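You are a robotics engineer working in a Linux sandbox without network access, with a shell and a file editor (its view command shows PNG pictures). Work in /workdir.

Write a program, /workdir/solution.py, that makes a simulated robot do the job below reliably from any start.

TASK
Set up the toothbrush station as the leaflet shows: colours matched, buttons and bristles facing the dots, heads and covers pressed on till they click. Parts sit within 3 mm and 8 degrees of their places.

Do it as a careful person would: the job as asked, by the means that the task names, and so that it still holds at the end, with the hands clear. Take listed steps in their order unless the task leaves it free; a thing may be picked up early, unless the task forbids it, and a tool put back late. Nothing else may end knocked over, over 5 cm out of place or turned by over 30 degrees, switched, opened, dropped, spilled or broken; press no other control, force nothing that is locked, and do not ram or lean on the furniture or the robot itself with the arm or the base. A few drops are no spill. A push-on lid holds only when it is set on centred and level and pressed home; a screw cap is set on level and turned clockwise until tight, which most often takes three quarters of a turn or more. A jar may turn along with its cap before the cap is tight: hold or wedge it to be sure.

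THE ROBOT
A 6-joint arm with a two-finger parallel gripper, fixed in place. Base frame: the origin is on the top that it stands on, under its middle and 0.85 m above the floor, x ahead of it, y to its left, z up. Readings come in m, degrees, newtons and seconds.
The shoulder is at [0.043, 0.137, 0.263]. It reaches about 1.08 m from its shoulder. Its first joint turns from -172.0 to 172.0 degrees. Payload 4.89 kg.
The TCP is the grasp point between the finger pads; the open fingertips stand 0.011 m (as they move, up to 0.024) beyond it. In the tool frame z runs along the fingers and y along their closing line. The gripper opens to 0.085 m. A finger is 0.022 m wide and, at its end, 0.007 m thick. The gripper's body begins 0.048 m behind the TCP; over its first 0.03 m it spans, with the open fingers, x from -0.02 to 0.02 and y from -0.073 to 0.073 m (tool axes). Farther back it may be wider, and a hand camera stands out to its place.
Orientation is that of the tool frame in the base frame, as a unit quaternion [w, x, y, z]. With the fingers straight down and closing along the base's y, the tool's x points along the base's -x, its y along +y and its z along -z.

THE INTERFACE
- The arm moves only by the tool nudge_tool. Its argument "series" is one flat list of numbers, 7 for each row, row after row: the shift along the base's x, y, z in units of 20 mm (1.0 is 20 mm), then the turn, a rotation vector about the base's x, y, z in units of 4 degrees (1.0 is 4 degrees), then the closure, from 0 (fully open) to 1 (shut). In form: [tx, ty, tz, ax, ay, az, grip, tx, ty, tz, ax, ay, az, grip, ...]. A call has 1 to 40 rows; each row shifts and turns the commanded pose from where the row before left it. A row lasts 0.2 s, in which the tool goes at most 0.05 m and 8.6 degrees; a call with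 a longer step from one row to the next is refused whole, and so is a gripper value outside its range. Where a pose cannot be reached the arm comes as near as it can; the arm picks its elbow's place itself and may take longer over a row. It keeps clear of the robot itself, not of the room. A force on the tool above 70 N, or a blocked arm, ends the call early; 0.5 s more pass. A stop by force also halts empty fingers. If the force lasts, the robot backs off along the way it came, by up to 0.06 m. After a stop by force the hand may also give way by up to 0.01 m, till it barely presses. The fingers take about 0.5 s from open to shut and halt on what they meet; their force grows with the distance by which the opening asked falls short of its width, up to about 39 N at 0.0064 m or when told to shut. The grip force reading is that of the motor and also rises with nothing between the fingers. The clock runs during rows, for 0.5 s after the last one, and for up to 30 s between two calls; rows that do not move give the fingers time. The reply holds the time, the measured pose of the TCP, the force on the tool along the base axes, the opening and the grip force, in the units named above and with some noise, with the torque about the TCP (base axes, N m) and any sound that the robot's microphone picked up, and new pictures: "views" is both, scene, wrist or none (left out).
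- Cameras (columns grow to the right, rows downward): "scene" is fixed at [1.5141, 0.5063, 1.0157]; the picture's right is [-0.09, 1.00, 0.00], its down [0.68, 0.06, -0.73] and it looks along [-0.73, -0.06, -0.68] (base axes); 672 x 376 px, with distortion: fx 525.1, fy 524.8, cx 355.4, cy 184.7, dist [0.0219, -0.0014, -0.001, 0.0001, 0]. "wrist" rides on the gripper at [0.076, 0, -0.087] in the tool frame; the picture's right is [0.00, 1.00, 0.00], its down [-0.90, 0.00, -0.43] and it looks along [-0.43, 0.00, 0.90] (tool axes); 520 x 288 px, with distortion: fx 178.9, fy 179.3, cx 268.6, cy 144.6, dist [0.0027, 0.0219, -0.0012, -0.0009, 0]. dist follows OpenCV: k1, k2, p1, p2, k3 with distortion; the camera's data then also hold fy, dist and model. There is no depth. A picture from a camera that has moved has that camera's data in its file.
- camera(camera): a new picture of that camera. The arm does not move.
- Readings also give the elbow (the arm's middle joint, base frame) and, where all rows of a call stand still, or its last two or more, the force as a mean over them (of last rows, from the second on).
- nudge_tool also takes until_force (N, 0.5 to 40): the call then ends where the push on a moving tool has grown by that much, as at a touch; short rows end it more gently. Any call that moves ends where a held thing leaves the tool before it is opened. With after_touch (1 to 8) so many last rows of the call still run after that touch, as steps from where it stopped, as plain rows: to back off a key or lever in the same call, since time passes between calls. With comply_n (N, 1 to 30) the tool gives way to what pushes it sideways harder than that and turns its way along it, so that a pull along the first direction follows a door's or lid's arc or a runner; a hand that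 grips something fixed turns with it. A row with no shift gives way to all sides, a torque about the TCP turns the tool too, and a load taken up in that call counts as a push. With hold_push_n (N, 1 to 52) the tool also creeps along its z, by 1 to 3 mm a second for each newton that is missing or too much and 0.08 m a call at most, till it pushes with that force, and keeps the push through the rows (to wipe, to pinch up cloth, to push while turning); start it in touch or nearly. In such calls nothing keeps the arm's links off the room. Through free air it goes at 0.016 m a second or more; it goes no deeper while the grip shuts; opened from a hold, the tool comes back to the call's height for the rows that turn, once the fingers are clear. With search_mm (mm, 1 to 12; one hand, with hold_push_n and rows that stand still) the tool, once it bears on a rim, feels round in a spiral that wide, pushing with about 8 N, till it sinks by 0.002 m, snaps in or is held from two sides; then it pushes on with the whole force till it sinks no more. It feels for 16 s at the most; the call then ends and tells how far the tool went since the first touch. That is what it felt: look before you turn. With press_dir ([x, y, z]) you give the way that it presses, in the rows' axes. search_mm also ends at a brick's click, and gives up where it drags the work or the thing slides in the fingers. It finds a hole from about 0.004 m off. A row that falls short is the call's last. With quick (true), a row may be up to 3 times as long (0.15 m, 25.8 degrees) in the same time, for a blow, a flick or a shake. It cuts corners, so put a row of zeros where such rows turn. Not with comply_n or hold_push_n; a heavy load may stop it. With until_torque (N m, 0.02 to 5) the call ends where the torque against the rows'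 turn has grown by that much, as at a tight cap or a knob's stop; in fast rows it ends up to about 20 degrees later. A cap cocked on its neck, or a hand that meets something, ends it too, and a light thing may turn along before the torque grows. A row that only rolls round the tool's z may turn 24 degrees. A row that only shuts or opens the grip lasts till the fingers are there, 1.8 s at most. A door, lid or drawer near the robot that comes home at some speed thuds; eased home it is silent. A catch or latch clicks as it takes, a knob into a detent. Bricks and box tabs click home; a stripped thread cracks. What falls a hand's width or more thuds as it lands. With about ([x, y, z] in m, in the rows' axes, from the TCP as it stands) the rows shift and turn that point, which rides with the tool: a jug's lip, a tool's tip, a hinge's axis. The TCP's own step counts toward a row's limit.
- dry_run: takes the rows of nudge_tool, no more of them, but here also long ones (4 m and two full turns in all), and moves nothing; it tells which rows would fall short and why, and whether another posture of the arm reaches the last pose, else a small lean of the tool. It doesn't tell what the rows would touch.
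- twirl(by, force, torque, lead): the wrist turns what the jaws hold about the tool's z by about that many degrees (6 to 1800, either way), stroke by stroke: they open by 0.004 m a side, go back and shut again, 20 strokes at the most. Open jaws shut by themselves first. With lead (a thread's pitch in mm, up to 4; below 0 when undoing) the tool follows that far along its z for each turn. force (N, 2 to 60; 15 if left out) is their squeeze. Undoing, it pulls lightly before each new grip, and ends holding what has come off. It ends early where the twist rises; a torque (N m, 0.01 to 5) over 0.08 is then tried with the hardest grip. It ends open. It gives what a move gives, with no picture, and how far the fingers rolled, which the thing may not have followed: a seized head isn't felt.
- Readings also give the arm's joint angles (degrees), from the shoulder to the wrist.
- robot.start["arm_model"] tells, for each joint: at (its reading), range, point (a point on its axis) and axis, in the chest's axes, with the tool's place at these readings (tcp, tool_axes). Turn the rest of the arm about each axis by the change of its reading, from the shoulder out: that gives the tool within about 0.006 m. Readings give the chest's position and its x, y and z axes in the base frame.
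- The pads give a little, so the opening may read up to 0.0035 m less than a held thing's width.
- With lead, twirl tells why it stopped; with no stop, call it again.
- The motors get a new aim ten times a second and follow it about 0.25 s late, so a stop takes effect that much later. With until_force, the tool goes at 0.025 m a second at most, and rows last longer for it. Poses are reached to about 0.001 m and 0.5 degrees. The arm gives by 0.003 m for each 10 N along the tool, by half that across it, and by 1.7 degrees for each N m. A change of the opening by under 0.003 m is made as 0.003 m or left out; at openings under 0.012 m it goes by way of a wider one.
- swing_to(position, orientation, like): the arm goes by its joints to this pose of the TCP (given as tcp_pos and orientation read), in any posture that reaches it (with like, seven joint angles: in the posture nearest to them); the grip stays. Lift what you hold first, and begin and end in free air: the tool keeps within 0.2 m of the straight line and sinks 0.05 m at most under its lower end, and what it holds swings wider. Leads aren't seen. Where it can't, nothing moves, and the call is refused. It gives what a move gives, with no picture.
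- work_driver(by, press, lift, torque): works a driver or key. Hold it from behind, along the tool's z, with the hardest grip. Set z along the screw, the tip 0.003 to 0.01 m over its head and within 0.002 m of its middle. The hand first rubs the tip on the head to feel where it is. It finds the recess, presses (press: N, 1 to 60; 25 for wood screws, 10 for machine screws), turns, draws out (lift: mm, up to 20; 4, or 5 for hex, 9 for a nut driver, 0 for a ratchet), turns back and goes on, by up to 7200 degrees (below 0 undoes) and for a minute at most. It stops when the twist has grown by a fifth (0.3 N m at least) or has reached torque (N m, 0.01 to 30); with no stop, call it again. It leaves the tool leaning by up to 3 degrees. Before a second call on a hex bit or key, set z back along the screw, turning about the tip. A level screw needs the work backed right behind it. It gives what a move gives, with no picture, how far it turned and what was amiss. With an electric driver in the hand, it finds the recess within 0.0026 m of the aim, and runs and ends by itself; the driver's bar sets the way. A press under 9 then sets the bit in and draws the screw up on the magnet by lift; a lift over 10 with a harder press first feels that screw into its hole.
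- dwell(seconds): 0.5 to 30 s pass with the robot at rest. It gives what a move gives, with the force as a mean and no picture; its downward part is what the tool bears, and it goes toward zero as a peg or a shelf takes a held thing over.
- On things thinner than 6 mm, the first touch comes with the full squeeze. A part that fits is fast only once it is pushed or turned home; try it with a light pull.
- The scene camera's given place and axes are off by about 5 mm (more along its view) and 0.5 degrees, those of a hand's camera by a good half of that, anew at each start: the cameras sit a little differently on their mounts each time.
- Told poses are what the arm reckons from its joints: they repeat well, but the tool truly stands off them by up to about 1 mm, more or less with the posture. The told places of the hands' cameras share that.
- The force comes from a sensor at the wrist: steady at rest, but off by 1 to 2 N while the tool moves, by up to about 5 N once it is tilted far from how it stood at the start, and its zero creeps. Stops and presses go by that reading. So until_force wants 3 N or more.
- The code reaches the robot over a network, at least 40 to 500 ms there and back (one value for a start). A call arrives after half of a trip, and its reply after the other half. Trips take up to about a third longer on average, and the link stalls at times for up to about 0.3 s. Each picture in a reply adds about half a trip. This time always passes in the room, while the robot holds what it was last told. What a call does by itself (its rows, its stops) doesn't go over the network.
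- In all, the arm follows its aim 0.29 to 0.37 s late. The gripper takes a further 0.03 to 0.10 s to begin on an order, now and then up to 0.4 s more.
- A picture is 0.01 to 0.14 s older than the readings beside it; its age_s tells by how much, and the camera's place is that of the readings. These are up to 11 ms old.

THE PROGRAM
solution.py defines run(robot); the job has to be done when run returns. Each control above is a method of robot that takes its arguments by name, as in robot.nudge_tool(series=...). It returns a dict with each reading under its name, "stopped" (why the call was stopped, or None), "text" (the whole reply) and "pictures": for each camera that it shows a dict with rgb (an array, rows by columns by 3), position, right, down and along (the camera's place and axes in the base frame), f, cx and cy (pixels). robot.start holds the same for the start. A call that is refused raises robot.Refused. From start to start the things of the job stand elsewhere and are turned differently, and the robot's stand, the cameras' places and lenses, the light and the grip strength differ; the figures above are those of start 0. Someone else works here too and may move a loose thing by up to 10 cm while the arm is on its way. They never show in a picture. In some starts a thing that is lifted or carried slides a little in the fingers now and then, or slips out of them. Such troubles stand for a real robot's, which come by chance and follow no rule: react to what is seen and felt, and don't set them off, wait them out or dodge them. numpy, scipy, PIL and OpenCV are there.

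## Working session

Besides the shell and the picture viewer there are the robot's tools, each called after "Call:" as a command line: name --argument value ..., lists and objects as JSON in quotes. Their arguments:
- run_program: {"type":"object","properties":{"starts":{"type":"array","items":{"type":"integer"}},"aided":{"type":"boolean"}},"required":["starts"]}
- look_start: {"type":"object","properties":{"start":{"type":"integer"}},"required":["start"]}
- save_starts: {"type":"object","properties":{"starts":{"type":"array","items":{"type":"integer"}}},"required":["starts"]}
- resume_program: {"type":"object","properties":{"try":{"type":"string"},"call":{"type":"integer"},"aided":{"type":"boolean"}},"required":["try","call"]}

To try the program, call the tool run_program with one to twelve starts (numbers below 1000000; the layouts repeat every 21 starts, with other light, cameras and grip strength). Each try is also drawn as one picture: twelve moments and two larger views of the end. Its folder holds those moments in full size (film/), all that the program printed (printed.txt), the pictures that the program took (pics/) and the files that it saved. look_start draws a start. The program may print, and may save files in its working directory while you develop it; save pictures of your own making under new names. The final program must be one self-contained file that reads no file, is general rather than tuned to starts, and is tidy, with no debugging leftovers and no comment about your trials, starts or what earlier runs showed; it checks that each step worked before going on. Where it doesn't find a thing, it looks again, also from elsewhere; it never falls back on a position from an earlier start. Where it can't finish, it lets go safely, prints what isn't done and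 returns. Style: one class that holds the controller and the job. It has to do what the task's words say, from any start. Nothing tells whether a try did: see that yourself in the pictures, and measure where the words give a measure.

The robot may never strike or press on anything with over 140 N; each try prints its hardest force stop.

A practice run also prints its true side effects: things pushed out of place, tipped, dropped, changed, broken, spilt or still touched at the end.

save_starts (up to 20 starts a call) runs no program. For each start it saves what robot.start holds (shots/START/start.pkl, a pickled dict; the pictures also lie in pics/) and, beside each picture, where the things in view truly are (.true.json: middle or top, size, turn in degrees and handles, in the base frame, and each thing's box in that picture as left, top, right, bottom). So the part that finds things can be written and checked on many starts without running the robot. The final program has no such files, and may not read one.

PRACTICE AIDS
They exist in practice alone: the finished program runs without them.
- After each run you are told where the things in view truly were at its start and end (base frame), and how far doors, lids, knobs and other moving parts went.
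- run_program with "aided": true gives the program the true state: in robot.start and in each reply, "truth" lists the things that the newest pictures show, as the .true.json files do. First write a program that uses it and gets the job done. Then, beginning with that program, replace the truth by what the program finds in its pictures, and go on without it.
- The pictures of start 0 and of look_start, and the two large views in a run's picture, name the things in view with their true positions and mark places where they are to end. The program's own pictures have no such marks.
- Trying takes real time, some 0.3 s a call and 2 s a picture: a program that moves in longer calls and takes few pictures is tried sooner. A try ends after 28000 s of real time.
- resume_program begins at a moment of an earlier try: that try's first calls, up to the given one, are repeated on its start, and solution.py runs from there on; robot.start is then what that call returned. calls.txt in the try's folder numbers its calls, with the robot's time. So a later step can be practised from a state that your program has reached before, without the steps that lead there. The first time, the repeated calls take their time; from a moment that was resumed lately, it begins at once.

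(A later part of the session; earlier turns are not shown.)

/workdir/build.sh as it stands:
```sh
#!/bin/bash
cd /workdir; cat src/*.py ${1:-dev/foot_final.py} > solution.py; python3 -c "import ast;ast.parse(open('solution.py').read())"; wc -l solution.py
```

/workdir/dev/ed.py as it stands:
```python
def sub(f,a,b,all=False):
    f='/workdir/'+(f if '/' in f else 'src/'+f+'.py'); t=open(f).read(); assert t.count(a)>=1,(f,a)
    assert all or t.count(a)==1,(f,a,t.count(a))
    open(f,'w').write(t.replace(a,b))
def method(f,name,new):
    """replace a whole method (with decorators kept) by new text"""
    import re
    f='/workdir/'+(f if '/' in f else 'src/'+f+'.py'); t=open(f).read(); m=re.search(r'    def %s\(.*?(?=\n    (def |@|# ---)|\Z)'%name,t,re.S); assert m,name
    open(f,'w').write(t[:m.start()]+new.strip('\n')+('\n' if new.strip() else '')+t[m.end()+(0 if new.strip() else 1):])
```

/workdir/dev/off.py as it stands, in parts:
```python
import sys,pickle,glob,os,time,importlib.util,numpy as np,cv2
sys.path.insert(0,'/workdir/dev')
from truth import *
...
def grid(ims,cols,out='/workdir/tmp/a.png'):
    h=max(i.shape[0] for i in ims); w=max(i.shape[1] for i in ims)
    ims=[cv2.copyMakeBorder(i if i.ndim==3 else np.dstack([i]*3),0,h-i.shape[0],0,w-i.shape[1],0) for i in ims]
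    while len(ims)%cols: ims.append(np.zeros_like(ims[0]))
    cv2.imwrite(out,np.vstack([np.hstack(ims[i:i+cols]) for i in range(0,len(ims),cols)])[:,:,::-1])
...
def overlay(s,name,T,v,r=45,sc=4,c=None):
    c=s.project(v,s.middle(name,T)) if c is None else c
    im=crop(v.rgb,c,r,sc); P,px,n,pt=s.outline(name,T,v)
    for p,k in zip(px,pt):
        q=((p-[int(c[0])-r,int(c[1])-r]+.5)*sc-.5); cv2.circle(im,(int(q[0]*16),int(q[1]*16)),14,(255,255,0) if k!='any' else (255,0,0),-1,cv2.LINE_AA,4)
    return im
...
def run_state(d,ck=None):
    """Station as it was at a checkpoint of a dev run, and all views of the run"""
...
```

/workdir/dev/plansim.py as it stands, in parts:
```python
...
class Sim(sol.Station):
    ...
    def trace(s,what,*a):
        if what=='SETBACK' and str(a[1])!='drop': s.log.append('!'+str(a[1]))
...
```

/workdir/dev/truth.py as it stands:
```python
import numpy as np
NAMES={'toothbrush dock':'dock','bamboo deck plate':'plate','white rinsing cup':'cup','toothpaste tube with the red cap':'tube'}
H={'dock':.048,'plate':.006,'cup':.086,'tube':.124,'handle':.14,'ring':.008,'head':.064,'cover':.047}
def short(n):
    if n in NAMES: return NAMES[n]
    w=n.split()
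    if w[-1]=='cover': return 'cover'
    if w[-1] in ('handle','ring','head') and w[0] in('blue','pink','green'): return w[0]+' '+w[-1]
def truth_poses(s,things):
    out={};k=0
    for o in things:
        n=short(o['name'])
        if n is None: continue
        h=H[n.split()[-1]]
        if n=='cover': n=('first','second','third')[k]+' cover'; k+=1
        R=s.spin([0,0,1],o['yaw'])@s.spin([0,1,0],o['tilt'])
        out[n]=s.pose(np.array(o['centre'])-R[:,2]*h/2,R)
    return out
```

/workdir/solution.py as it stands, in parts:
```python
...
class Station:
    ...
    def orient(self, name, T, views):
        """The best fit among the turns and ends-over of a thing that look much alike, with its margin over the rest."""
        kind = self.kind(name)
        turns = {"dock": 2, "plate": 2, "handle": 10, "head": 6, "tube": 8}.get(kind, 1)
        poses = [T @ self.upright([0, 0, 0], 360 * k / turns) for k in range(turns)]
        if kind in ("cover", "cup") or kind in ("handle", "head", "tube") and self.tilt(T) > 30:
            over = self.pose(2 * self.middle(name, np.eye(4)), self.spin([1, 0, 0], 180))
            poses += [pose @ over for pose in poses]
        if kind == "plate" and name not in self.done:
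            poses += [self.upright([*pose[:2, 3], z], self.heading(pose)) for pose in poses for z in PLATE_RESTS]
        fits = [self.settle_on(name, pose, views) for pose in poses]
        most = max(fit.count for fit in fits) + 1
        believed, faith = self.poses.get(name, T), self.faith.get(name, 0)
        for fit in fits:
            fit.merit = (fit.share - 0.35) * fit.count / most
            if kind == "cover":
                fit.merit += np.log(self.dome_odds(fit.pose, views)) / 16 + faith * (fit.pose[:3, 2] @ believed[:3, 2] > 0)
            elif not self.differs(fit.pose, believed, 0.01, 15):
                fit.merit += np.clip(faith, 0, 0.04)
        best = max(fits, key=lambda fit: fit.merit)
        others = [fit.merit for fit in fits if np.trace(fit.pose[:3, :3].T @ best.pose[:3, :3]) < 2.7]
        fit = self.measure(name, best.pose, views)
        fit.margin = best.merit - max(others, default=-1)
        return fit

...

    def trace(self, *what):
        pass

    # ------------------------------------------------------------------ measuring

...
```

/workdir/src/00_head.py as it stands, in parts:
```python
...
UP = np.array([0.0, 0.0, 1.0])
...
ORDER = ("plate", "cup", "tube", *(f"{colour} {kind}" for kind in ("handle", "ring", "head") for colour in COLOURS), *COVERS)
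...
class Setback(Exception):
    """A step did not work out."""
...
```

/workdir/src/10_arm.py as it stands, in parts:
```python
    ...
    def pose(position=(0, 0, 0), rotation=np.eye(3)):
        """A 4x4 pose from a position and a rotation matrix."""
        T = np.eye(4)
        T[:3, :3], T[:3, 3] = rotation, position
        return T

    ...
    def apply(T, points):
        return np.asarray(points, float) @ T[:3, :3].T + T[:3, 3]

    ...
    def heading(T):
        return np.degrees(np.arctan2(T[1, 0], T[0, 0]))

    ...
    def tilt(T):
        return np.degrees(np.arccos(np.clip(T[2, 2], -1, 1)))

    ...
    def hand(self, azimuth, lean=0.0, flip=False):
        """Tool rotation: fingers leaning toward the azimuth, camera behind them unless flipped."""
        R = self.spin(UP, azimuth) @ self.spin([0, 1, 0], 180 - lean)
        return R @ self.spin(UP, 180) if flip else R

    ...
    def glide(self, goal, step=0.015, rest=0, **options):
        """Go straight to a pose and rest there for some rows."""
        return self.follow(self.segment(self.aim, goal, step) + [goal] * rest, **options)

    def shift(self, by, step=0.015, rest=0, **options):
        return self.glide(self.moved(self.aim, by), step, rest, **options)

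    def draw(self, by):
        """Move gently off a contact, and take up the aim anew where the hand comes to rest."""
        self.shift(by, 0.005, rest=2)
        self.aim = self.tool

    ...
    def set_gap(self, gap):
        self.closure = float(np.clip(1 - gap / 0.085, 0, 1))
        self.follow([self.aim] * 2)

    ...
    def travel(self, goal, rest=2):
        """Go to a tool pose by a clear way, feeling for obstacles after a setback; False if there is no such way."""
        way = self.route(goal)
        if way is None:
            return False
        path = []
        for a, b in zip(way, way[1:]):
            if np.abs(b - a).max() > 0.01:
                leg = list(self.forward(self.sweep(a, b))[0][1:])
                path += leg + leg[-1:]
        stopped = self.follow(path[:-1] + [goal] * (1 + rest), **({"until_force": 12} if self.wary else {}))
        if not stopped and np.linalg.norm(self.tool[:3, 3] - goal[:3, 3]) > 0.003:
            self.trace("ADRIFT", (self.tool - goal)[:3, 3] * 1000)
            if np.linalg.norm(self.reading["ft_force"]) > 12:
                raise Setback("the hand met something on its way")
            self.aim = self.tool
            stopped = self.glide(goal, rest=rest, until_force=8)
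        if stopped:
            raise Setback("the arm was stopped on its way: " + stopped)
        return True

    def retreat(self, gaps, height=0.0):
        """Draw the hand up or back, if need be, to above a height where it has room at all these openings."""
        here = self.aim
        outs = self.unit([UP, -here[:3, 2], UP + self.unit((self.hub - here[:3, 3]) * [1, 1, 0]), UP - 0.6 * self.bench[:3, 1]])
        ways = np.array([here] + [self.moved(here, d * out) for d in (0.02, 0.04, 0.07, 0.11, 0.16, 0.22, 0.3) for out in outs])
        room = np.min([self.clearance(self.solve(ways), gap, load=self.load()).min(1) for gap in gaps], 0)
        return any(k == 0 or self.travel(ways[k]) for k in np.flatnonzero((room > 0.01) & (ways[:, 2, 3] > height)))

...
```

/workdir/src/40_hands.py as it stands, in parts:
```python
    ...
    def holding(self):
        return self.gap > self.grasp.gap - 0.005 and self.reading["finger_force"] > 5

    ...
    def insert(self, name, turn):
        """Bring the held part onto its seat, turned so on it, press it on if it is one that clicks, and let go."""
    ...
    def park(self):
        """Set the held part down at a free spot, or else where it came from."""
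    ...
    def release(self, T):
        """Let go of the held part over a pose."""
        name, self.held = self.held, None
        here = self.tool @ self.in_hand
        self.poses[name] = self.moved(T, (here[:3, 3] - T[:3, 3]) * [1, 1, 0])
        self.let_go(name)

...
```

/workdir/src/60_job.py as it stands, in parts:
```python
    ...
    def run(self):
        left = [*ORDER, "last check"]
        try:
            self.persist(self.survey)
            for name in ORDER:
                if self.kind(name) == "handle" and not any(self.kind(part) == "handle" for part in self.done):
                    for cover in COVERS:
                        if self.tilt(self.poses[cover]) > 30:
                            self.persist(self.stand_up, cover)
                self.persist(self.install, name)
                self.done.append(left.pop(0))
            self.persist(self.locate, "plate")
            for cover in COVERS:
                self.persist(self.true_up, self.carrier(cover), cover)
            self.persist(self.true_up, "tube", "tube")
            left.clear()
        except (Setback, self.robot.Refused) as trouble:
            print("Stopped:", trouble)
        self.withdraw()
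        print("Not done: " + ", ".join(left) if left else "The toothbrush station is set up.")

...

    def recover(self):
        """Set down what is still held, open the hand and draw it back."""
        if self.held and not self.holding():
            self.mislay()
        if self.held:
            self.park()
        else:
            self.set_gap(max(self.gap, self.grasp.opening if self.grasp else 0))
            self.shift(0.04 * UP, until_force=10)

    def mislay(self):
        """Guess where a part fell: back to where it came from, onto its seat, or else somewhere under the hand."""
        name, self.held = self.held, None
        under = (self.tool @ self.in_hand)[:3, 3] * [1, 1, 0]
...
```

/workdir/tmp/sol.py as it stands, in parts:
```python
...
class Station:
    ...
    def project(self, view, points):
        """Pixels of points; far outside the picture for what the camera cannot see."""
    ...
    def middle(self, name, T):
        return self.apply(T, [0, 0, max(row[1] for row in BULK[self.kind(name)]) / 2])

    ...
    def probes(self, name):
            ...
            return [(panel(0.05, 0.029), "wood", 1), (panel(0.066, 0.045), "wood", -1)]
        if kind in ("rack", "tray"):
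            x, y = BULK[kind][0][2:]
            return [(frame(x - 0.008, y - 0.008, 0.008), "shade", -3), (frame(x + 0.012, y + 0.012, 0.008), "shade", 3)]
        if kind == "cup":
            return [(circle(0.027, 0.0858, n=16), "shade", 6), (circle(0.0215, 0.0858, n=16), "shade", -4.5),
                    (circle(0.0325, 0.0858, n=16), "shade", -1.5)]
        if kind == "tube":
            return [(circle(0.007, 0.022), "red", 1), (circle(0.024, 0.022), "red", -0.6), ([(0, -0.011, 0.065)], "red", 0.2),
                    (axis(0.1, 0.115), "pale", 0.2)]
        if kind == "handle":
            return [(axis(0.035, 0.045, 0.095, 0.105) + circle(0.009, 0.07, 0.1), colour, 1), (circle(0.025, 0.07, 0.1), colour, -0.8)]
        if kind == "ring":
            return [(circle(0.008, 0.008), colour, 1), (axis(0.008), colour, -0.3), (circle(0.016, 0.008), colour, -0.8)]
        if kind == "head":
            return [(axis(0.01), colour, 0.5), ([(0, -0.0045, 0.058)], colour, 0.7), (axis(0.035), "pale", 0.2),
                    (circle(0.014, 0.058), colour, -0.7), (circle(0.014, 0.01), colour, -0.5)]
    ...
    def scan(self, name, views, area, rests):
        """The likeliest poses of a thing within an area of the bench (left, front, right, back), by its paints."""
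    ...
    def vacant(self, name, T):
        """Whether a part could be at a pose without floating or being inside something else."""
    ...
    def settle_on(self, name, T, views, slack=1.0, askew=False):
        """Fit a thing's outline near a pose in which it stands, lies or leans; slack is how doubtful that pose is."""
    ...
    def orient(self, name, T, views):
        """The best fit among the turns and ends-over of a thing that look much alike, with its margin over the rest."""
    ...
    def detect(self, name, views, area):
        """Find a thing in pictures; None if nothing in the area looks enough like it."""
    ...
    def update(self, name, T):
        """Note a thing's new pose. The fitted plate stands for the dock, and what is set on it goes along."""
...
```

```bash
cd /workdir; cat > tmp/e91.py <<'EOF'
import sys; sys.path.insert(0,'/workdir/dev')
from ed import *
method('60_job','recover','''    def recover(self):
        """Ease off, set down what is still held, and draw the open hand up, feeling for obstacles all the way."""
        self.wary = True
        if self.held and not self.holding():
            self.mislay()
        if not self.held:
            self.set_gap(max(self.gap, self.grasp.opening if self.grasp else 0))
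        self.draw(0.04 * UP, until_force=10)
        if self.held:
            self.park()
        self.retreat([self.gap], 0.22)
        self.wary = False
''')
method('60_job','withdraw','''    def put_down(self):
        """As a last resort, lower what is held until it rests on something, and let go of it there."""
        if self.held:
            self.shift(-self.tool[2, 3] * UP, 0.005, until_force=4)
            self.release(self.tool @ self.in_hand)

    def withdraw(self):
        """Take the hand to where it is clear of everything."""
        self.travel(self.pose(self.apply(self.bench, [-0.1, -0.2, 0.4]), self.hand(self.heading(self.bench) + 90)))
''')
sub('60_job','''        self.withdraw()
''','''        for step in [self.recover, self.put_down] * bool(left) + [self.withdraw]:
            try:
                step()
            except (Setback, self.robot.Refused) as trouble:
                print("While withdrawing:", trouble)
''')
method('10_arm','draw','''    def draw(self, by, **options):
        """Move gently off a contact."""
        self.shift(by, 0.005, rest=2, **options)
        self.take_aim()

    def take_aim(self):
        """Take up the aim anew where the hand rests; False if something pushes it aside there."""
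        free = np.linalg.norm(self.reading["ft_force"]) < 12
        if free:
            self.aim = self.tool
        return free
''')
sub('10_arm','''            if np.linalg.norm(self.reading["ft_force"]) > 12:
                raise Setback("the hand met something on its way")
            self.aim = self.tool
            stopped = self.glide(goal, rest=rest, until_force=8)
''','''            stopped = self.glide(goal, rest=rest, until_force=8) if self.take_aim() else "the hand met something"
''')
EOF
python tmp/e91.py; sed -n 1,30p src/60_job.py; cat tmp/o0.txt tmp/o1.txt | grep 025; cat dev/off.py | head -60
```

```text
    # -------------------------------------------------------------------- the job

    def run(self):
        left = [*ORDER, "last check"]
        try:
            self.persist(self.survey)
            for name in ORDER:
                if self.kind(name) == "handle" and not any(self.kind(part) == "handle" for part in self.done):
                    for cover in COVERS:
                        if self.tilt(self.poses[cover]) > 30:
                            self.persist(self.stand_up, cover)
                self.persist(self.install, name)
                self.done.append(left.pop(0))
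            self.persist(self.locate, "plate")
            for cover in COVERS:
                self.persist(self.true_up, self.carrier(cover), cover)
            self.persist(self.true_up, "tube", "tube")
            left.clear()
        except (Setback, self.robot.Refused) as trouble:
            print("Stopped:", trouble)
        for step in [self.recover, self.put_down] * bool(left) + [self.withdraw]:
            try:
                step()
            except (Setback, self.robot.Refused) as trouble:
                print("While withdrawing:", trouble)
        print("Not done: " + ", ".join(left) if left else "The toothbrush station is set up.")

    def persist(self, step, *part):
        """Repeat a step until it finds its work done, clearing up after each setback."""
025_start100 6 50s True True []
025_start103 6 52s True True ['tube 53mm']
025_start101 6 54s True True []
/025_start81 6 51s True True []
import sys,pickle,glob,os,time,importlib.util,numpy as np,cv2
sys.path.insert(0,'/workdir/dev')
from truth import *
np.set_printoptions(precision=4,suppress=True,linewidth=170)
src=''.join(open(f).read() for f in sorted(glob.glob('/workdir/src/*.py')))
open(f'/workdir/tmp/sol.{os.getpid()}','w').write(src); os.replace(f'/workdir/tmp/sol.{os.getpid()}','/workdir/tmp/sol.py'); sys.path.insert(0,'/workdir/tmp')
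import sol
class Fake:
    def __init__(s,start): s.start=start
def load(n):
    D=pickle.load(open(f'/workdir/runs/009_start{n}/data.pkl','rb'))
    st=pickle.load(open(f'/workdir/shots/{n}/start.pkl','rb'))
    s=sol.Station(Fake(st)); s.bench=D['bench']; D['P']=truth_poses(s,D['truth'])
    return s,D
SETS=(3,5,6,8,11,12,13,14)
def grid(ims,cols,out='/workdir/tmp/a.png'):
    h=max(i.shape[0] for i in ims); w=max(i.shape[1] for i in ims)
    ims=[cv2.copyMakeBorder(i if i.ndim==3 else np.dstack([i]*3),0,h-i.shape[0],0,w-i.shape[1],0) for i in ims]
    while len(ims)%cols: ims.append(np.zeros_like(ims[0]))
    cv2.imwrite(out,np.vstack([np.hstack(ims[i:i+cols]) for i in range(0,len(ims),cols)])[:,:,::-1])
def crop(im,c,r,sc):
    im=cv2.copyMakeBorder(im,300,300,300,300,0); x,y=int(c[0])+300,int(c[1])+300
    return cv2.resize(im[y-r:y+r,x-r:x+r],None,fx=sc,fy=sc,interpolation=cv2.INTER_CUBIC)
def overlay(s,name,T,v,r=45,sc=4,c=None):
    c=s.project(v,s.middle(name,T)) if c is None else c
    im=crop(v.rgb,c,r,sc); P,px,n,pt=s.outline(name,T,v)
    for p,k in zip(px,pt):
        q=((p-[int(c[0])-r,int(c[1])-r]+.5)*sc-.5); cv2.circle(im,(int(q[0]*16),int(q[1]*16)),14,(255,255,0) if k!='any' else (255,0,0),-1,cv2.LINE_AA,4)
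    return im
FLAT=(.02,.02,.0002,.1,.1,10)
def calib(s,D):
    s.balance(D["high"]); s.poses=dict(D['P'])
    vs=D['cal']+D['over'][1:3]+D['plate']
    r=s.fit({k:(D['P'][k],np.eye(3),FLAT) for k in('dock','plate')},vs,0.009,True)
    r=s.fit({k:(r[k].pose,np.eye(3),FLAT) for k in('dock','plate')},vs,0.003,True)
    for v in sum((v for v in D.values() if isinstance(v,list) and v and hasattr(v[0],'maps')),[]): v.maps={}
    return r
def err(s,T,G):
    return np.r_[(T[:3,3]-G[:3,3])*1000,s.wrap(s.heading(T)-s.heading(G)),s.tilt(T)]
def run_state(d,ck=None):
    """Station as it was at a checkpoint of a dev run, and all views of the run"""
    n=int(d.split('start')[-1].strip('/'))%21
    st=pickle.load(open(f'/workdir/shots/{n}/start.pkl','rb')); s=sol.Station(Fake(st))
    num=lambda f:int(f.split('_')[-1][:-4])
    cks=sorted(glob.glob(d+'/ck_*.pkl'),key=num); k=cks[0] if ck is None else f'{d}/ck_{ck}.pkl'
    stand=s.fixtures['stand']; lim=s.limits; s.__dict__.update(pickle.load(open(k,'rb'))); s.fixtures['stand']=stand; s.calibrated='tray' in s.poses; s.limits=lim
    V=sum((pickle.load(open(f,'rb')) for f in sorted(glob.glob(d+'/views_*.pkl'),key=num)),[])
    return s,V
def locates(d,kinds):
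    """(name, views, true pose) of each logged locate"""
    import re
    s,V=run_state(d); out=[]
    for l in open(d+'/dev.log'):
        m=re.match(r'\[(\d+) \d+s\] locate (.*?) (\d) share',l)
        if m and s.kind(m.group(2)) in kinds:
            vs=[v for v in V if v.n<=int(m.group(1))][-int(m.group(3)):]; name=m.group(2)
            P=truth_poses(s,vs[-1].truth)
            if name in P: out.append((name,vs,P[name],l.strip()))
    return s,out
```

```bash
cd /workdir; cat > tmp/t65.py <<'EOF'
import sys; sys.path.insert(0,'/workdir/dev')
from off import *
d='runs/025_start103'
s,V=run_state(d); n0=int(sorted(glob.glob(f'{d}/ck_*'),key=lambda f:int(f.split('_')[-1][:-4]))[0].split('_')[-1][:-4])
vs=[v for v in V if v.n<=min(n0,14) and v.tool[2,3]>.2][:6]; G={}
for v in vs: G.update(truth_poses(s,v.truth))
s.calibrated=False; s.faith={}
for n in ORDER_[2:] if 0 else sol.ORDER[2:]: s.poses.pop(n,None)
print('true',G['tube'][:3,3],s.tilt(G['tube']),s.heading(G['tube']))
ims=[]
for sc,T in s.scan('tube',vs,sol.BENCH,(0.004,)):
    f=s.settle_on('tube',T,vs,1.8); o=s.orient('tube',f.pose,vs)
    print(round(sc,2),T[:3,3],round(s.tilt(T)),'|',round(f.share,2),f.count,f.pose[:3,3],'|',round(o.share,2),o.count,o.pose[:3,3],round(s.tilt(o.pose)),s.vacant('tube',o.pose))
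f=s.settle_on('tube',G['tube'],vs); print('at truth',f.share,f.count)
r=s.detect('tube',vs,sol.BENCH)
for T in (G['tube'],r.pose):
    ims+=[overlay(s,'tube',T,v,40,3,s.project(v,s.middle('tube',G['tube']))) for v in vs if abs(s.project(v,s.middle('tube',G['tube']))-[260,144]).max()<280]
grid(ims,len(ims)//2)
EOF
OMP_NUM_THREADS=1 python tmp/t65.py
```

```text
true [ 1.087 -0.062  0.006] 0.0 98.00000000000001
1.14 [ 1.0705 -0.0644  0.0041] 0 | 0.37 633 [ 1.0617 -0.0654  0.006 ] | 0.44 472 [ 1.0619 -0.0653  0.006 ] 0 True
0.56 [0.5655 0.1155 0.004 ] 0 | 0.31 593 [ 0.5656  0.1085 -0.    ] | 0.4 579 [ 0.5721  0.1103 -0.    ] 0 True
1.19 [ 1.0551 -0.0705  0.0191] 90 | 0.48 534 [ 1.0489 -0.071   0.0189] | 0.53 479 [ 1.0479 -0.0696  0.0187] 88 True
1.18 [ 1.0564 -0.0756  0.0191] 90 | 0.41 463 [ 1.0548 -0.0837  0.0189] | 0.41 401 [ 1.0534 -0.0838  0.0196] 89 True
1.18 [ 1.053  -0.0669  0.0191] 90 | 0.47 451 [ 1.0473 -0.0628  0.019 ] | 0.52 477 [ 1.0501 -0.0637  0.0141] 84 True
1.03 [ 1.0668 -0.0847  0.0191] 90 | 0.45 250 [ 1.0579 -0.0831  0.0209] | 0.46 356 [ 1.056  -0.0832  0.0238] 92 True
at truth 0.734341252699784 463
```

View /workdir/tmp/a.png

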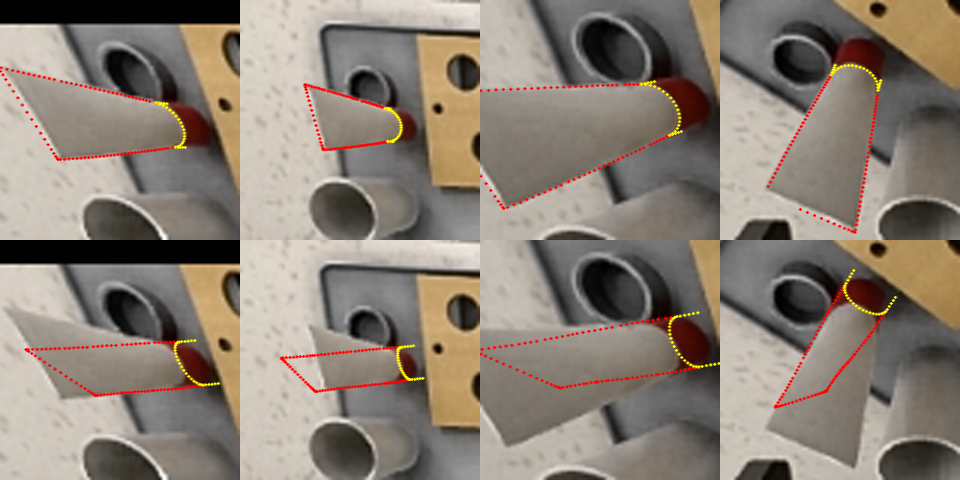

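```bash
cd /workdir; cat src/30_vision.py
```

```text
    def balance(self, views):
        """Take the worktop, the brightest wide thing in view, for white."""
        rgb = np.concatenate([view.rgb.reshape(-1, 3) for view in views[:2]])
        light = self.linear(rgb[rgb.max(1) < 250])
        light = light[light.sum(1) > np.percentile(light.sum(1), 80)]
        self.white = np.median(light / light[:, 1:2], axis=0)

    @staticmethod
    def linear(rgb):
        return (rgb.astype(np.float32) / 255) ** 2.2

    def project(self, view, points):
        """Pixels of points; far outside the picture for what the camera cannot see."""
        eye = view.told @ self.mount
        local = (points - eye[:3, 3]) @ eye[:3, :3]
        depth = np.maximum(local[..., 2], 1e-3)
        x, y = np.clip(local[..., 0] / depth, -3, 3), np.clip(local[..., 1] / depth, -3, 3)
        k1, k2, p1, p2, k3 = view.dist
        r = x * x + y * y
        gain = 1 + r * (k1 + r * (k2 + r * k3))
        pixels = np.stack([x * gain + 2 * p1 * x * y + p2 * (r + 2 * x * x),
                           y * gain + p1 * (r + 2 * y * y) + 2 * p2 * x * y], -1) * view.focal + view.centre
        return np.where(local[..., 2:] > 0.02, pixels, -1e3)

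    @staticmethod
    def sample(image, pixels, outside=0.0):
        grid = pixels.astype(np.float32).reshape(-1, pixels.shape[-2], 2)
        values = cv2.remap(image, grid, None, cv2.INTER_LINEAR, borderValue=outside)
        return values.reshape(pixels.shape[:-1] + image.shape[2:])

    def layer(self, view, key):
        """A map worked out from a picture, kept for further use."""
        if key not in view.maps:
            what, _, paint = key.partition(" ")
            view.maps[key] = np.float32(getattr(self, what + "_map")(view, paint))
        return view.maps[key]

    def light_map(self, view, blur):
        light = self.linear(view.rgb) / self.white
        return cv2.GaussianBlur(light / np.percentile(light[..., 1], 85), (0, 0), float(blur))

    def free_map(self, view, what):
        """Where the hand, or its load, leaves the view free."""
        free = np.ones(view.rgb.shape[:2], np.float32)
        balls = self.hand_balls(view.gap) if what == "hand" else view.load
        if balls is not None:
            centres = self.apply(view.tool, balls[:, :3])
            eye = view.told @ self.mount
            depths = (centres - eye[:3, 3]) @ eye[:3, 2]
            for pixel, depth, radius in zip(self.project(view, centres), depths, balls[:, 3]):
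                if depth > 0.04 and radius < 0.04:
                    cv2.circle(free, tuple(int(v) for v in pixel), int(view.focal[0] * (radius + 0.003) / depth + 2), 0, -1)
        return free

    def match_map(self, view, paint):
        """How much each pixel looks like a paint, from 0 to 1."""
        if paint == "cover":
            return cv2.morphologyEx(self.layer(view, "match clear"), cv2.MORPH_OPEN, np.ones((5, 5)))
        light = self.layer(view, "light 1.3" if paint == "clear" else "light 0.6") + 0.012
        a, b = np.log(light[..., 0] / light[..., 1]), np.log(light[..., 2] / light[..., 1])
        ramp = lambda value, low, high: np.clip((value - low) / (high - low), 0, 1)
        if paint == "dark":
            return ramp(-light[..., 1], -0.42, -0.26) * ramp(-np.hypot(a, b), -0.8, -0.5)
        if paint == "shade":
            return ramp(np.log(light[..., 1]), -3.5, 0.3)
        if paint == "pale":
            return ramp(light[..., 1], 0.15, 0.35) * ramp(-np.hypot(a - 0.02, b + 0.03), -0.2, -0.1)
        if paint == "clear":
            plausible = ramp(b, -0.08, 0.0) * ramp(-b, -0.36, -0.26) * ramp(a, -0.42, -0.3) * ramp(light[..., 1], 0.22, 0.34)
            unclipped = ramp(-cv2.GaussianBlur(np.float32(view.rgb[..., 0]), (0, 0), 1.3), -252, -248)
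            return ramp(-a - 0.7 * b, 0.0, 0.11) * ramp(-a, 0.02, 0.08) * plausible * unclipped
        hue, least, _ = PAINTS[paint]
        off = np.abs(self.wrap(np.degrees(np.arctan2(b, a)) - hue))
        return ramp(np.hypot(a, b), 0.6 * least, 1.3 * least) * ramp(-off, -26, -16)

    def edge_map(self, view, paint):
        """A map that drops at the border of a paint."""
        tone = cv2.GaussianBlur(self.layer(view, "light 0.1") ** (1 / 2.2), (0, 0), 0.6)
        if paint.startswith("not "):
            return -self.layer(view, "edge " + paint[4:])
        if paint == "clear":
            return np.dstack([self.layer(view, "match clear"), 2.2 * np.log(tone[..., 1] + 0.02)])
        if paint in PAINTS:
            return tone @ np.float32(PAINTS[paint][2])
        return tone.mean(2) * (-1 if paint == "dark" else 1)

    # -------------------------------------------------------------- part outlines

    def lathe(self, rows, place=np.eye(4), box=None):
        """Edges of a turned or box-like shape. A row is (z, radius or half sizes, paint of the face that follows)."""
        corners = [np.r_[np.broadcast_to(size, 2), z] for z, size, _ in rows]
        profile, paints, sharp = [], [], []
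        for a, b, (_, _, paint) in zip(corners, corners[1:], rows):
            n = int(np.ceil(max(abs(b[2] - a[2]) / 0.003, 1)))
            profile += list(np.linspace(a, b, n, endpoint=False))
            paints += [paint] * n
            sharp += [True] + [False] * (n - 1)
        profile, paints = np.array(profile + corners[-1:]), np.array(paints)
        if box:
            u, v = (np.linspace(-1, 1, n, endpoint=False) for n in box)
            loop = np.vstack([np.c_[u, -u ** 0], np.c_[v ** 0, v], np.c_[-u, u ** 0], np.c_[-v ** 0, -v]])
        else:
            angles = np.linspace(0, 2 * np.pi, 40, endpoint=False)
            loop = np.c_[np.cos(angles), np.sin(angles)]
        here = self.apply(place, profile[:, None] * np.c_[loop, np.ones(len(loop))])
        ahead = np.roll(here, -1, 1)
        centre = (here[:-1] + here[1:] + ahead[:-1] + ahead[1:]) / 4
        normal = self.unit(np.cross(ahead[:-1] - here[1:], ahead[1:] - here[:-1]))
        paint = np.repeat(paints[:, None], len(loop), 1)
        faces = (centre, normal, paint)
        lengthwise = [(here[:-1] + here[1:]) / 2, here[1:] - here[:-1],
                      *(np.stack([f, np.roll(f, 1, 1)], 2) for f in faces)]
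        round_it = [part[sharp[1:]] for part in [(here + ahead)[1:-1] / 2, (ahead - here)[1:-1],
                                                 *(np.stack([f[:-1], f[1:]], 2) for f in faces)]]
        edges = [np.concatenate([a.reshape(-1, *a.shape[2:]), b.reshape(-1, *b.shape[2:])])
                 for a, b in zip(lengthwise, round_it)]
        return edges, (np.linalg.inv(place), profile, bool(box))

    def shapes(self, name):
        """The painted shapes of a part. No edge is taken from a face painted '' or from beside one painted 'mute'."""
        kind, colour = self.kind(name), name.split()[0]
        at = lambda x, y, z=0.0: self.pose([x, y, z])
        facing = lambda y, z, lean=0.0: self.pose([0, y, z], self.spin([1, 0, 0], 90 - lean))
        slab = lambda half, z, paint, side: [(0, 0, "mute"), (0, half, side), (z, half, paint), (z, 0, "")]
        label = lambda half, paint: [(0, half, ""), (0.0001, half, paint), (0.0001, 0, "")]
        bore = lambda r, z, depth, paint, wall: [(z, r + 0.003, paint), (z, r, wall), (z - depth, r, "")]
        if kind == "dock":
            return [self.lathe(slab((0.0998, 0.0623), 0.034, "dark", "mute"), box=(30, 20))] + [
                self.lathe(bore(r, 0.034, 0.002, "bright", ""), at(x, y)) for x, y, r in WELLS.values()]
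        if kind == "plate":
            return [self.lathe(slab((0.1, 0.0625), 0.006, "wood", "mute"), box=(30, 20))] + [
                self.lathe(bore(r, 0.006, 0.003, "wood", "mute"), at(x, y)) for x, y, r in WELLS.values()]
        if kind in ("rack", "tray"):
            return [self.lathe(slab(BULK[kind][0][2:], 0.011, "dark", "dark"), box=(30, 24))]
        if kind == "leaflet":
            return [self.lathe(slab((0.056, 0.035), 0.0002, "wood", ""), LEAFLET @ at(*LEAFLET_PANEL), box=(16, 10))]
        if kind == "cup":
            return [self.lathe([(0, 0, "any"), (0, 0.0245, "any"), (0.0858, 0.0285, "bright"), (0.0858, 0.0255, ""),
                                (0.004, 0.0215, ""), (0.004, 0, "")])]
        if kind == "tube":
            return [self.lathe([(0, 0, ""), (0, 0.0138, "mute"), (0.016, 0.0138, "red"), (0.0285, 0.0138, "any"),
                                (0.05, (0.0159, 0.0132), "any"), (0.08, (0.0184, 0.0097), "any"),
                                (0.1, (0.02, 0.0053), "any"), (0.125, (0.0215, 0.0004), "any"), (0.125, 0, "")]),
                    self.lathe(label((0.012, 0.018), "red"), facing(-0.0114, 0.0655, 6.8), box=(8, 12))]
        if kind == "handle":
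            return [self.lathe([(0, 0, ""), (0, 0.012, ""), (0.003, 0.0132, "mute"), (0.028, 0.0133, colour),
                                (0.076, 0.0131, colour), (0.095, 0.0124, colour), (0.1122, 0.0104, colour),
                                (0.1122, 0.0059, ""), (0.121, 0.0059, ""), (0.121, 0.0017, ""), (0.14, 0.0017, ""),
                                (0.14, 0, "")]),
                    self.lathe(label((0.0056, 0.0225), "not " + colour), facing(-0.0111, 0.068), box=(4, 14))]
        if kind == "ring":
            return [self.lathe([(0, 0.008, colour), (0, 0.01, ""), (0.008, 0.01, colour), (0.008, 0.0063, ""),
                                (0, 0.0063, colour), (0, 0.008, "")])]
        if kind == "head":
            return [self.lathe([(0, 0, ""), (0, 0.0068, ""), (0.0035, 0.0068, colour), (0.0162, 0.0068, "any"),
                                (0.02, 0.0068, "any"), (0.038, 0.0035, "any"), (0.049, 0.0034, ""), (0.052, 0.0034, ""),
                                (0.052, 0, "")]),
                    self.lathe(slab(0.0063, 0.005, "", ""), facing(0.0037, 0.0576)),
                    self.lathe([(0, 0, ""), (0, 0.0056, colour), (0.0058, 0.0056, colour), (0.0058, 0, "")],
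                               facing(-0.0013, 0.0576))]
        return [self.lathe([(0, 0, "clear"), (0, 0.0125, "clear"), (0.042, 0.0129, "clear"), (0.045, 0.0117, "clear"),
                            (0.047, 0.009, "clear"), (0.047, 0, "")])]

    def model(self, name):
        if name not in self.models:
            edges, bodies = zip(*self.shapes(name))
            self.models[name] = [np.concatenate(parts) for parts in zip(*edges)], bodies
        return self.models[name]

    def inside(self, name, points):
        """Which points, in the part's frame, lie within its round shapes."""
        hit = np.zeros(points.shape[:-1], bool)
        for inverse, profile, is_box in [] if name in ("dock", "plate") else self.model(name)[1]:
            if is_box:
                continue
            p = self.apply(inverse, points)
            top = np.argmax(profile[:, 2]) + 1
            within = lambda wall, margin: sum((p[..., k] / np.maximum(
                np.interp(p[..., 2], wall[:, 2], wall[:, k], 0, 0) + margin, 1e-6)) ** 2 for k in (0, 1)) < 1
            hollow = within(profile[:top - 1:-1], 0.0003) if self.kind(name) in ("ring", "cup") else False
            hit |= within(profile[:top], -0.0004) & ~np.array(hollow)
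        return hit

    def outline(self, name, T, view):
        """The borders of a part's paints that a picture should show: points, pixels, outward directions, paints."""
        points, tangents, centres, normals, paints = self.model(name)[0]
        eye = (view.told @ self.mount)[:3, 3]
        local_eye = self.apply(np.linalg.inv(T), eye)
        front = np.einsum("nkj,nj->nk", normals, local_eye - points) > 0
        shown = np.where(front, paints, "")
        rank = (shown != "") * 1 + ((shown != "") & (shown != "any"))
        keep = np.flatnonzero((shown[:, 0] != shown[:, 1]) & (shown != "mute").all(1))
        side = rank[keep].argmax(1)
        points, tangents, paints = points[keep], self.unit(tangents[keep]), shown[keep, side]
        inward = self.unit(centres[keep, side] - points)
        rays = points[:, None] + self.unit(local_eye - points)[:, None] * np.geomspace(0.0015, 0.09, 16)[:, None]
        hidden = self.inside(name, rays).any(1)
        hidden |= (self.distance(self.apply(T, rays[:, ::2]), (name, "rack", "tray", "clutter")) < -0.0015).any(1)
        pixels, along, within = (self.project(view, self.apply(T, points + d)) for d in (0, 2e-4 * tangents, 2e-4 * inward))
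        outward = self.unit((along - pixels)[:, ::-1] * [1, -1])
        outward *= np.sign(((pixels - within) * outward).sum(1))[:, None]
        points = self.apply(T, points)
        in_tool = self.apply(np.linalg.inv(view.tool), points)
        free = (np.abs(in_tool[:, 1]) < view.gap / 2 + 0.001) & (in_tool[:, 2] > -0.025) & (name == self.held)
        if len(points):
            free |= self.sample(self.layer(view, "free hand"), pixels) > 0.99
            free &= (self.sample(self.layer(view, "free load"), pixels) > 0.99) | (name == self.held)
        use = free & ~hidden & (pixels > 5).all(1) & (pixels < np.array(view.rgb.shape[1::-1]) - 6).all(1)
        use &= np.linalg.norm(along - pixels, axis=1) > 0.25 * 2e-4 * view.focal[0] / np.linalg.norm(points - eye, axis=1)
        return points[use], pixels[use], outward[use], paints[use]

    # -------------------------------------------------------------------- fitting

    def find_edges(self, view, pixels, outward, paints, reach):
        """How far out (pixels) each border really lies, and how far that can be trusted."""
        steps = np.arange(-reach - 1, reach + 1.01, 0.5)
        grid = pixels[:, None] + steps[:, None] * outward[:, None]
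        sideways = outward[:, None, ::-1] * [1, -1]
        offsets, trust = np.zeros(len(pixels)), np.zeros(len(pixels))
        for paint in set(paints):
            these = paints == paint
            image = self.layer(view, "edge " + paint)
            values = sum(self.sample(image, grid[these] + k * sideways[these]) for k in (-1, 0, 1)) / 3
            drop = values[:, :-2] - values[:, 2:]
            if paint == "any":
                drop = np.abs(drop)
            elif paint == "clear":
                drop = np.maximum(drop[..., 0] + 0.02, 0) * (0.03 + np.minimum(np.abs(drop[..., 1]), 0.15))
            best = np.clip((drop * np.exp(-0.5 * (steps[1:-1] / (reach + 0.5)) ** 2)).argmax(1), 1, drop.shape[1] - 2)
            before, peak, after = (drop[np.arange(len(best)), best + k] for k in (-1, 0, 1))
            fine = np.clip((before - after) / np.minimum(2 * (before + after - 2 * peak), -1e-9), -1, 1)
            offsets[these] = steps[best + 1] + 0.5 * fine
            floor = {"clear": 0.003, "bright": 0.008}.get(paint, 0.015)
            trust[these] = np.clip(peak / max(0.6 * np.median(peak), floor), 0, 1) ** 2 * (0.4 if paint == "any" else 1)
        return offsets, trust

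    def fit(self, parts, views, reach=0.005, calibrate=False):
        """Fit outlines to pictures. parts: name -> (pose, axes, leeway along and about these axes).

        Gives each name its pose, the share of its outline that was found, and the number of outline points."""
        names = list(parts)
        poses = {name: parts[name][0].copy() for name in names}
        leeway = np.concatenate([np.array(parts[name][2]) * np.repeat([1, np.pi / 180], 3) for name in names]
                                + [[0.004] * 3 + [0.007] * 3] * calibrate)
        total, shares = np.zeros(len(leeway)), {}
        for narrow in (1, 1, 0.7, 0.5, 0.35, 0.25, 0.2, 0.15):
            rows, offsets, weights, scales = [], [], [], []
            for k, name in enumerate(names):
                axes, found = parts[name][1], []
                pivot = self.middle(name, poses[name])
                for view in views:
                    points, pixels, outward, paints = self.outline(name, poses[name], view)
                    if len(points) < 4:
                        continue
                    eye = view.told @ self.mount
                    pull = np.stack([((self.project(view, points + d) - pixels) * outward).sum(1)
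                                     for d in 1e-5 * np.eye(3)], 1) / 1e-5
                    span = np.round(2 * max(narrow * reach * np.median(np.linalg.norm(pull, axis=1)), 2)) / 2
                    offset, trust = self.find_edges(view, pixels, outward, paints, span)
                    row = np.zeros((len(points), len(leeway)))
                    row[:, 6 * k:6 * k + 6] = np.hstack([pull @ axes, np.cross(points - pivot, pull) @ axes])
                    if calibrate:
                        row[:, -6:] = -np.hstack([pull @ eye[:3, :3], np.cross(points - eye[:3, 3], pull) @ eye[:3, :3]])
                    rows.append(row * leeway)
                    offsets.append(offset)
                    weights.append(trust * min(1, 60 / len(points)))
                    scales.append(np.full(len(points), 0.3 * span))
                    found.append((np.abs(offset) < 1.1) & (trust > 0.2))
                count = sum(map(len, found))
                shares[name] = (np.concatenate(found).mean() if count >= 20 else 0.0), count
            if not rows:
                break
            rows, offsets, weights, scales = map(np.concatenate, (rows, offsets, weights, scales))
            step = np.zeros(len(leeway))
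            for k in range(6):
                weight = weights / (1 + ((offsets - rows @ step) / (scales * max(1, 4 - 1.5 * k))) ** 2)
                step = np.linalg.solve(rows.T @ (rows * weight[:, None]) + np.eye(len(step)),
                                       rows.T @ (offsets * weight) - total)
            total += step
            step = (step * leeway).reshape(-1, 6)
            for name, move in zip(names, step):
                axes, pivot = parts[name][1], self.middle(name, poses[name])
                turn = Rotation.from_rotvec(axes @ move[3:]).as_matrix()
                poses[name] = self.pose(pivot + axes @ move[:3] - turn @ pivot, turn) @ poses[name]
            if calibrate:
                self.mount = self.mount @ self.pose(step[-1, :3], Rotation.from_rotvec(step[-1, 3:]).as_matrix())
        return {name: SimpleNamespace(pose=poses[name], share=shares[name][0], count=shares[name][1]) for name in names}

    def middle(self, name, T):
        return self.apply(T, [0, 0, max(row[1] for row in BULK[self.kind(name)]) / 2])

    def refine(self, name, T, views, leeway, axes=np.eye(3), reach=0.005):
        return self.fit({name: (T, axes, leeway)}, views, reach)[name]
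```

```bash
cd /workdir; cat tmp/o0.txt tmp/o1.txt | grep 025; cat > tmp/t66.py <<'EOF'
import sys; sys.path.insert(0,'/workdir/dev')
from off import *
ds=sorted(glob.glob('runs/02[145]_*'))[int(sys.argv[1])::2]
for d in ds:
    s,V=run_state(d); n0=int(sorted(glob.glob(f'{d}/ck_*'),key=lambda f:int(f.split('_')[-1][:-4]))[0].split('_')[-1][:-4])
    vs=[v for v in V if v.n<=min(n0,14) and v.tool[2,3]>.2][:6]; G={}
    for v in vs: G.update(truth_poses(s,v.truth))
    s.calibrated=False; s.faith={}
    for n in sol.ORDER[2:]: s.poses.pop(n,None)
    circle = lambda r, *heights, n=8: [(r * np.cos(a), r * np.sin(a), z) for z in heights for a in np.linspace(0, 2 * np.pi, n, endpoint=False)]
    base=s.probes; out=[]
    for z in (0.022,0.012,0.004):
        s.probes=lambda name:[(circle(0.007, z), "red", 1), (circle(0.024, z), "red", -0.6)]+base(name)[2:]
        c=[(sc,T) for sc,T in s.scan('tube',vs,sol.BENCH,(0.004,)) if (s.tilt(T)<30)==(s.tilt(G['tube'])<30)]
        e=[np.linalg.norm((s.middle('tube',T)-s.middle('tube',G['tube']))[:2])*1000 for sc,T in c]
        out.append(f'{min(e):4.0f} ({c[np.argmin(e)][0]:.2f})' if e else 'none')
    print(d[-12:],round(s.tilt(G['tube'])),out,flush=True)
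EOF
(OMP_NUM_THREADS=1 python tmp/t66.py 0 > tmp/p0.txt &  OMP_NUM_THREADS=1 python tmp/t66.py 1 > tmp/p1.txt; wait); cat tmp/p0.txt tmp/p1.txt;  cat tmp/o0.txt tmp/o1.txt | grep 025
```

```text
025_start100 6 50s True True []
025_start103 6 52s True True ['tube 53mm']
/025_start84 5 46s True True []
025_start101 6 54s True True []
/025_start81 6 51s True True []
/025_start86 6 55s True True []
/021_start22 0 ['  15 (1.10)', '   5 (1.14)', '   7 (1.02)']
/021_start32 0 ['  10 (0.95)', '   2 (0.96)', '   3 (0.96)']
/021_start36 0 ['  14 (1.04)', '  11 (1.08)', '   4 (1.11)']
/021_start38 0 ['  11 (1.02)', '   5 (1.05)', '   2 (1.09)']
/021_start40 0 ['  17 (1.14)', '  11 (1.16)', '   5 (1.13)']
/021_start46 0 ['   9 (1.04)', '   4 (1.02)', '   1 (1.06)']
/024_start43 0 ['  16 (1.37)', '   9 (1.38)', '   4 (1.38)']
/024_start47 0 ['  10 (0.75)', '   5 (0.78)', '   1 (0.80)']
/024_start53 0 ['   8 (1.03)', '   3 (1.04)', '   3 (1.01)']
/024_start56 0 ['   9 (0.88)', '   4 (0.82)', '   2 (0.84)']
/024_start60 0 ['  10 (0.91)', '   5 (0.93)', '   4 (0.90)']
/024_start67 0 ['   9 (1.00)', '   4 (1.04)', '   2 (1.03)']
025_start100 0 ['  10 (1.02)', '   4 (1.05)', '   3 (1.00)']
025_start103 0 ['  17 (1.14)', '  12 (1.15)', '   5 (1.15)']
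/025_start84 0 ['  12 (1.19)', '   4 (1.20)', '   4 (1.15)']
/025_start89 0 ['   9 (0.93)', '   5 (0.95)', '   5 (0.97)']
/025_start92 0 ['   9 (0.97)', '   5 (1.01)', '   2 (1.03)']
/025_start96 0 ['   8 (1.00)', '   3 (1.00)', '   3 (1.02)']
/021_start26 0 ['   8 (0.89)', '   5 (0.93)', '   3 (0.96)']
/021_start35 0 ['  10 (1.01)', '   3 (0.99)', '   6 (0.98)']
/021_start37 0 ['   9 (1.05)', '   3 (1.04)', '   4 (1.00)']
/021_start39 0 ['   9 (1.02)', '   4 (1.00)', '   5 (1.04)']
/021_start41 0 ['  11 (1.02)', '   3 (1.00)', '   8 (0.97)']
/021_start49 0 ['   8 (1.04)', '   4 (1.04)', '   5 (1.05)']
/024_start45 0 ['  12 (0.90)', '   7 (0.97)', '   4 (1.02)']
/024_start51 0 ['  15 (1.16)', '  10 (1.17)', '   4 (1.18)']
/024_start54 0 ['   9 (0.97)', '   6 (0.97)', '   4 (0.98)']
/024_start57 0 ['  16 (1.09)', '  11 (1.11)', '   4 (1.15)']
/024_start62 0 ['   8 (1.01)', '   5 (1.05)', '   3 (1.04)']
/024_start70 0 ['   9 (0.97)', '   5 (0.98)', '   5 (0.99)']
025_start101 0 ['  11 (0.95)', '   5 (1.01)', '   3 (1.03)']
/025_start81 0 ['  10 (0.93)', '   4 (0.92)', '   3 (0.90)']
/025_start86 0 ['   9 (0.95)', '   3 (0.94)', '   2 (0.96)']
/025_start90 0 ['   9 (1.02)', '   4 (1.03)', '   2 (1.00)']
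/025_start94 0 ['   8 (0.93)', '   5 (0.91)', '   1 (0.94)']
/025_start97 0 ['  15 (1.14)', '  10 (1.15)', '   6 (1.15)']
025_start100 6 50s True True []
025_start103 6 52s True True ['tube 53mm']
/025_start84 5 46s True True []
/025_start89 6 54s True True []
025_start101 6 54s True True []
/025_start81 6 51s True True []
/025_start86 6 55s True True []
```

```bash
cd /workdir; kill -- -$(cat /tmp/bash_jobs.1000/1420e0234dcc/pid); python - <<'EOF'
import sys; sys.path.insert(0,'/workdir/dev')
from ed import *
sub('35_find','circle(0.007, 0.022), "red", 1), (circle(0.024, 0.022)','circle(0.007, 0.006), "red", 1), (circle(0.024, 0.006)')
EOF
(OMP_NUM_THREADS=1 python tmp/t64.py 0 103 90 94 > tmp/o0.txt &  OMP_NUM_THREADS=1 python tmp/t64.py 1 92 96 97 > tmp/o1.txt; wait); cat tmp/o0.txt tmp/o1.txt; cat dev/ps.sh; grep -n "def " dev/plansim.py 2>/dev/null || ls dev
```

```text
025_start103 6 51s True True []
/025_start90 6 52s True True []
/025_start94 6 55s True True []
/025_start92 6 49s True True []
/025_start96 6 50s True True []
/025_start97 6 53s True True []
#!/bin/bash
cd /workdir; (OMP_NUM_THREADS=1 python dev/plansim.py "range(0,21,2)" $1 $2 > tmp/ps0.txt 2>&1 & OMP_NUM_THREADS=1 python dev/plansim.py "range(1,21,2)" $1 $2 > tmp/ps1.txt 2>&1; wait); cat tmp/ps0.txt tmp/ps1.txt | sed 's/ [a-zL]*:[0-9]*\/[-0-9]*//g' | cut -c1-200
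8:    def __init__(s,st): s.start=st
10:    def __init__(s,n,pdrop,seed):
18:    def survey(s):
27:    def follow(s,path,**o):
31:    def joints(s): return s.q
32:    def set_gap(s,g): s.gap=g
33:    def grip(s,name): s.gap=s.grasp.width
34:    def snap(s): return NS(told=s.tool@s.eye)
35:    def gone(s,*a): return False
36:    def examine(s,*a): return True
37:    def recheck(s,name):
40:    def locate(s,name):
44:    def holding(s): return True
45:    def detour(s,*a):
47:    def check_load(s):
58:    def take(s,name,g,views):
60:    def feel_in(s,T,lead,caught): s.follow([s.tool_for(T)]); return True
61:    def lower(s,T,h): s.follow([s.tool_for(T)])
62:    def press(s,n): s.clicked.add(n); return True
63:    def search(s): s.retreat([s.gap],.22); s.overview()
64:    def refine(s,n,T,*a): return NS(share=1,pose=s.seat(n)@s.upright([0,0,0],8*(s.round==0)))
65:    def shift(s,by,*a,**o): super().shift(by,*a); return 'until_force' in o
66:    def trace(s,what,*a):
```

```bash
cd /workdir; sed -i 's/def press(s,n): /def press(s,n,T): /' dev/plansim.py; cat > dev/foot_final.py <<'EOF'


def run(robot):
    Station(robot).run()
EOF
cat > mkfinal.py <<'EOF'
import glob,re,sys
t=''.join(open(f).read() for f in sorted(glob.glob('/workdir/src/*.py')))
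t=t.replace('\n    def trace(self, *what):\n        pass\n','')
t=re.sub(r'(?m)^ *self\.trace\(.*\)\n','',t)
assert 'trace(' not in t.replace('np.trace(','')
t+=open('/workdir/dev/foot_final.py').read()
compile(t,'solution.py','exec')
open(sys.argv[1] if len(sys.argv)>1 else '/workdir/solution.py','w').write(t)
EOF
python mkfinal.py tmp/final.py; wc tmp/final.py
cat build.sh; timeout 560 dev/ps.sh 0 0
```

```text
 1703 11698 95060 tmp/final.py
#!/bin/bash
cd /workdir; cat src/*.py ${1:-dev/foot_final.py} > solution.py; python3 -c "import ast;ast.parse(open('solution.py').read())"; wc -l solution.py
0 OK 21s ov4 !views2 tube detour5/0s detour5/0s
2 OK 31s ov4
4 OK 28s ov4 !views2 tube detour3/0s detour3/1s
6 OK 35s ov4
8 OK 26s ov4 detour5/0s detour4/0s detour3/0s detour5/2s detour3/0s detour3/0s
10 OK 31s ov4
12 OK 30s ov4 detour4/1s detour4/0s
14 OK 29s ov4 detour4/0s detour4/1s detour6/0s detour4/0s
16 OK 19s ov4 !views2 tube
18 OK 27s ov4
20 OK 20s ov4 detour3/0s detour3/0s detour3/0s detour3/0s detour4/0s detour3/0s detour4/0s detour3/0s detour4/0s detour3/0s
1 OK 19s ov4 detour4/0s detour3/0s
3 OK 49s ov4 detour5/0s detour4/0s detour4/0s
5 OK 31s ov4 !views2 tube detour3/0s detour4/0s detour4/0s detour4/0s
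7 OK 26s ov4 detour3/0s detour3/0s detour3/0s detour3/0s
9 OK 19s ov4 !views2 tube detour3/0s
11 OK 47s ov4 !views2 tube detour4/0s
13 OK 35s ov4
15 OK 28s ov4
17 OK 35s ov4 detour5/0s detour3/0s
19 OK 22s ov4 detour4/0s detour3/0s
```

```bash
cd /workdir; python mkfinal.py; cp solution.py tmp/final_v1.py; tail -5 solution.py
```

```text
        self.travel(self.pose(self.apply(self.bench, [-0.1, -0.2, 0.4]), self.hand(self.heading(self.bench) + 90)))


def run(robot):
    Station(robot).run()
```

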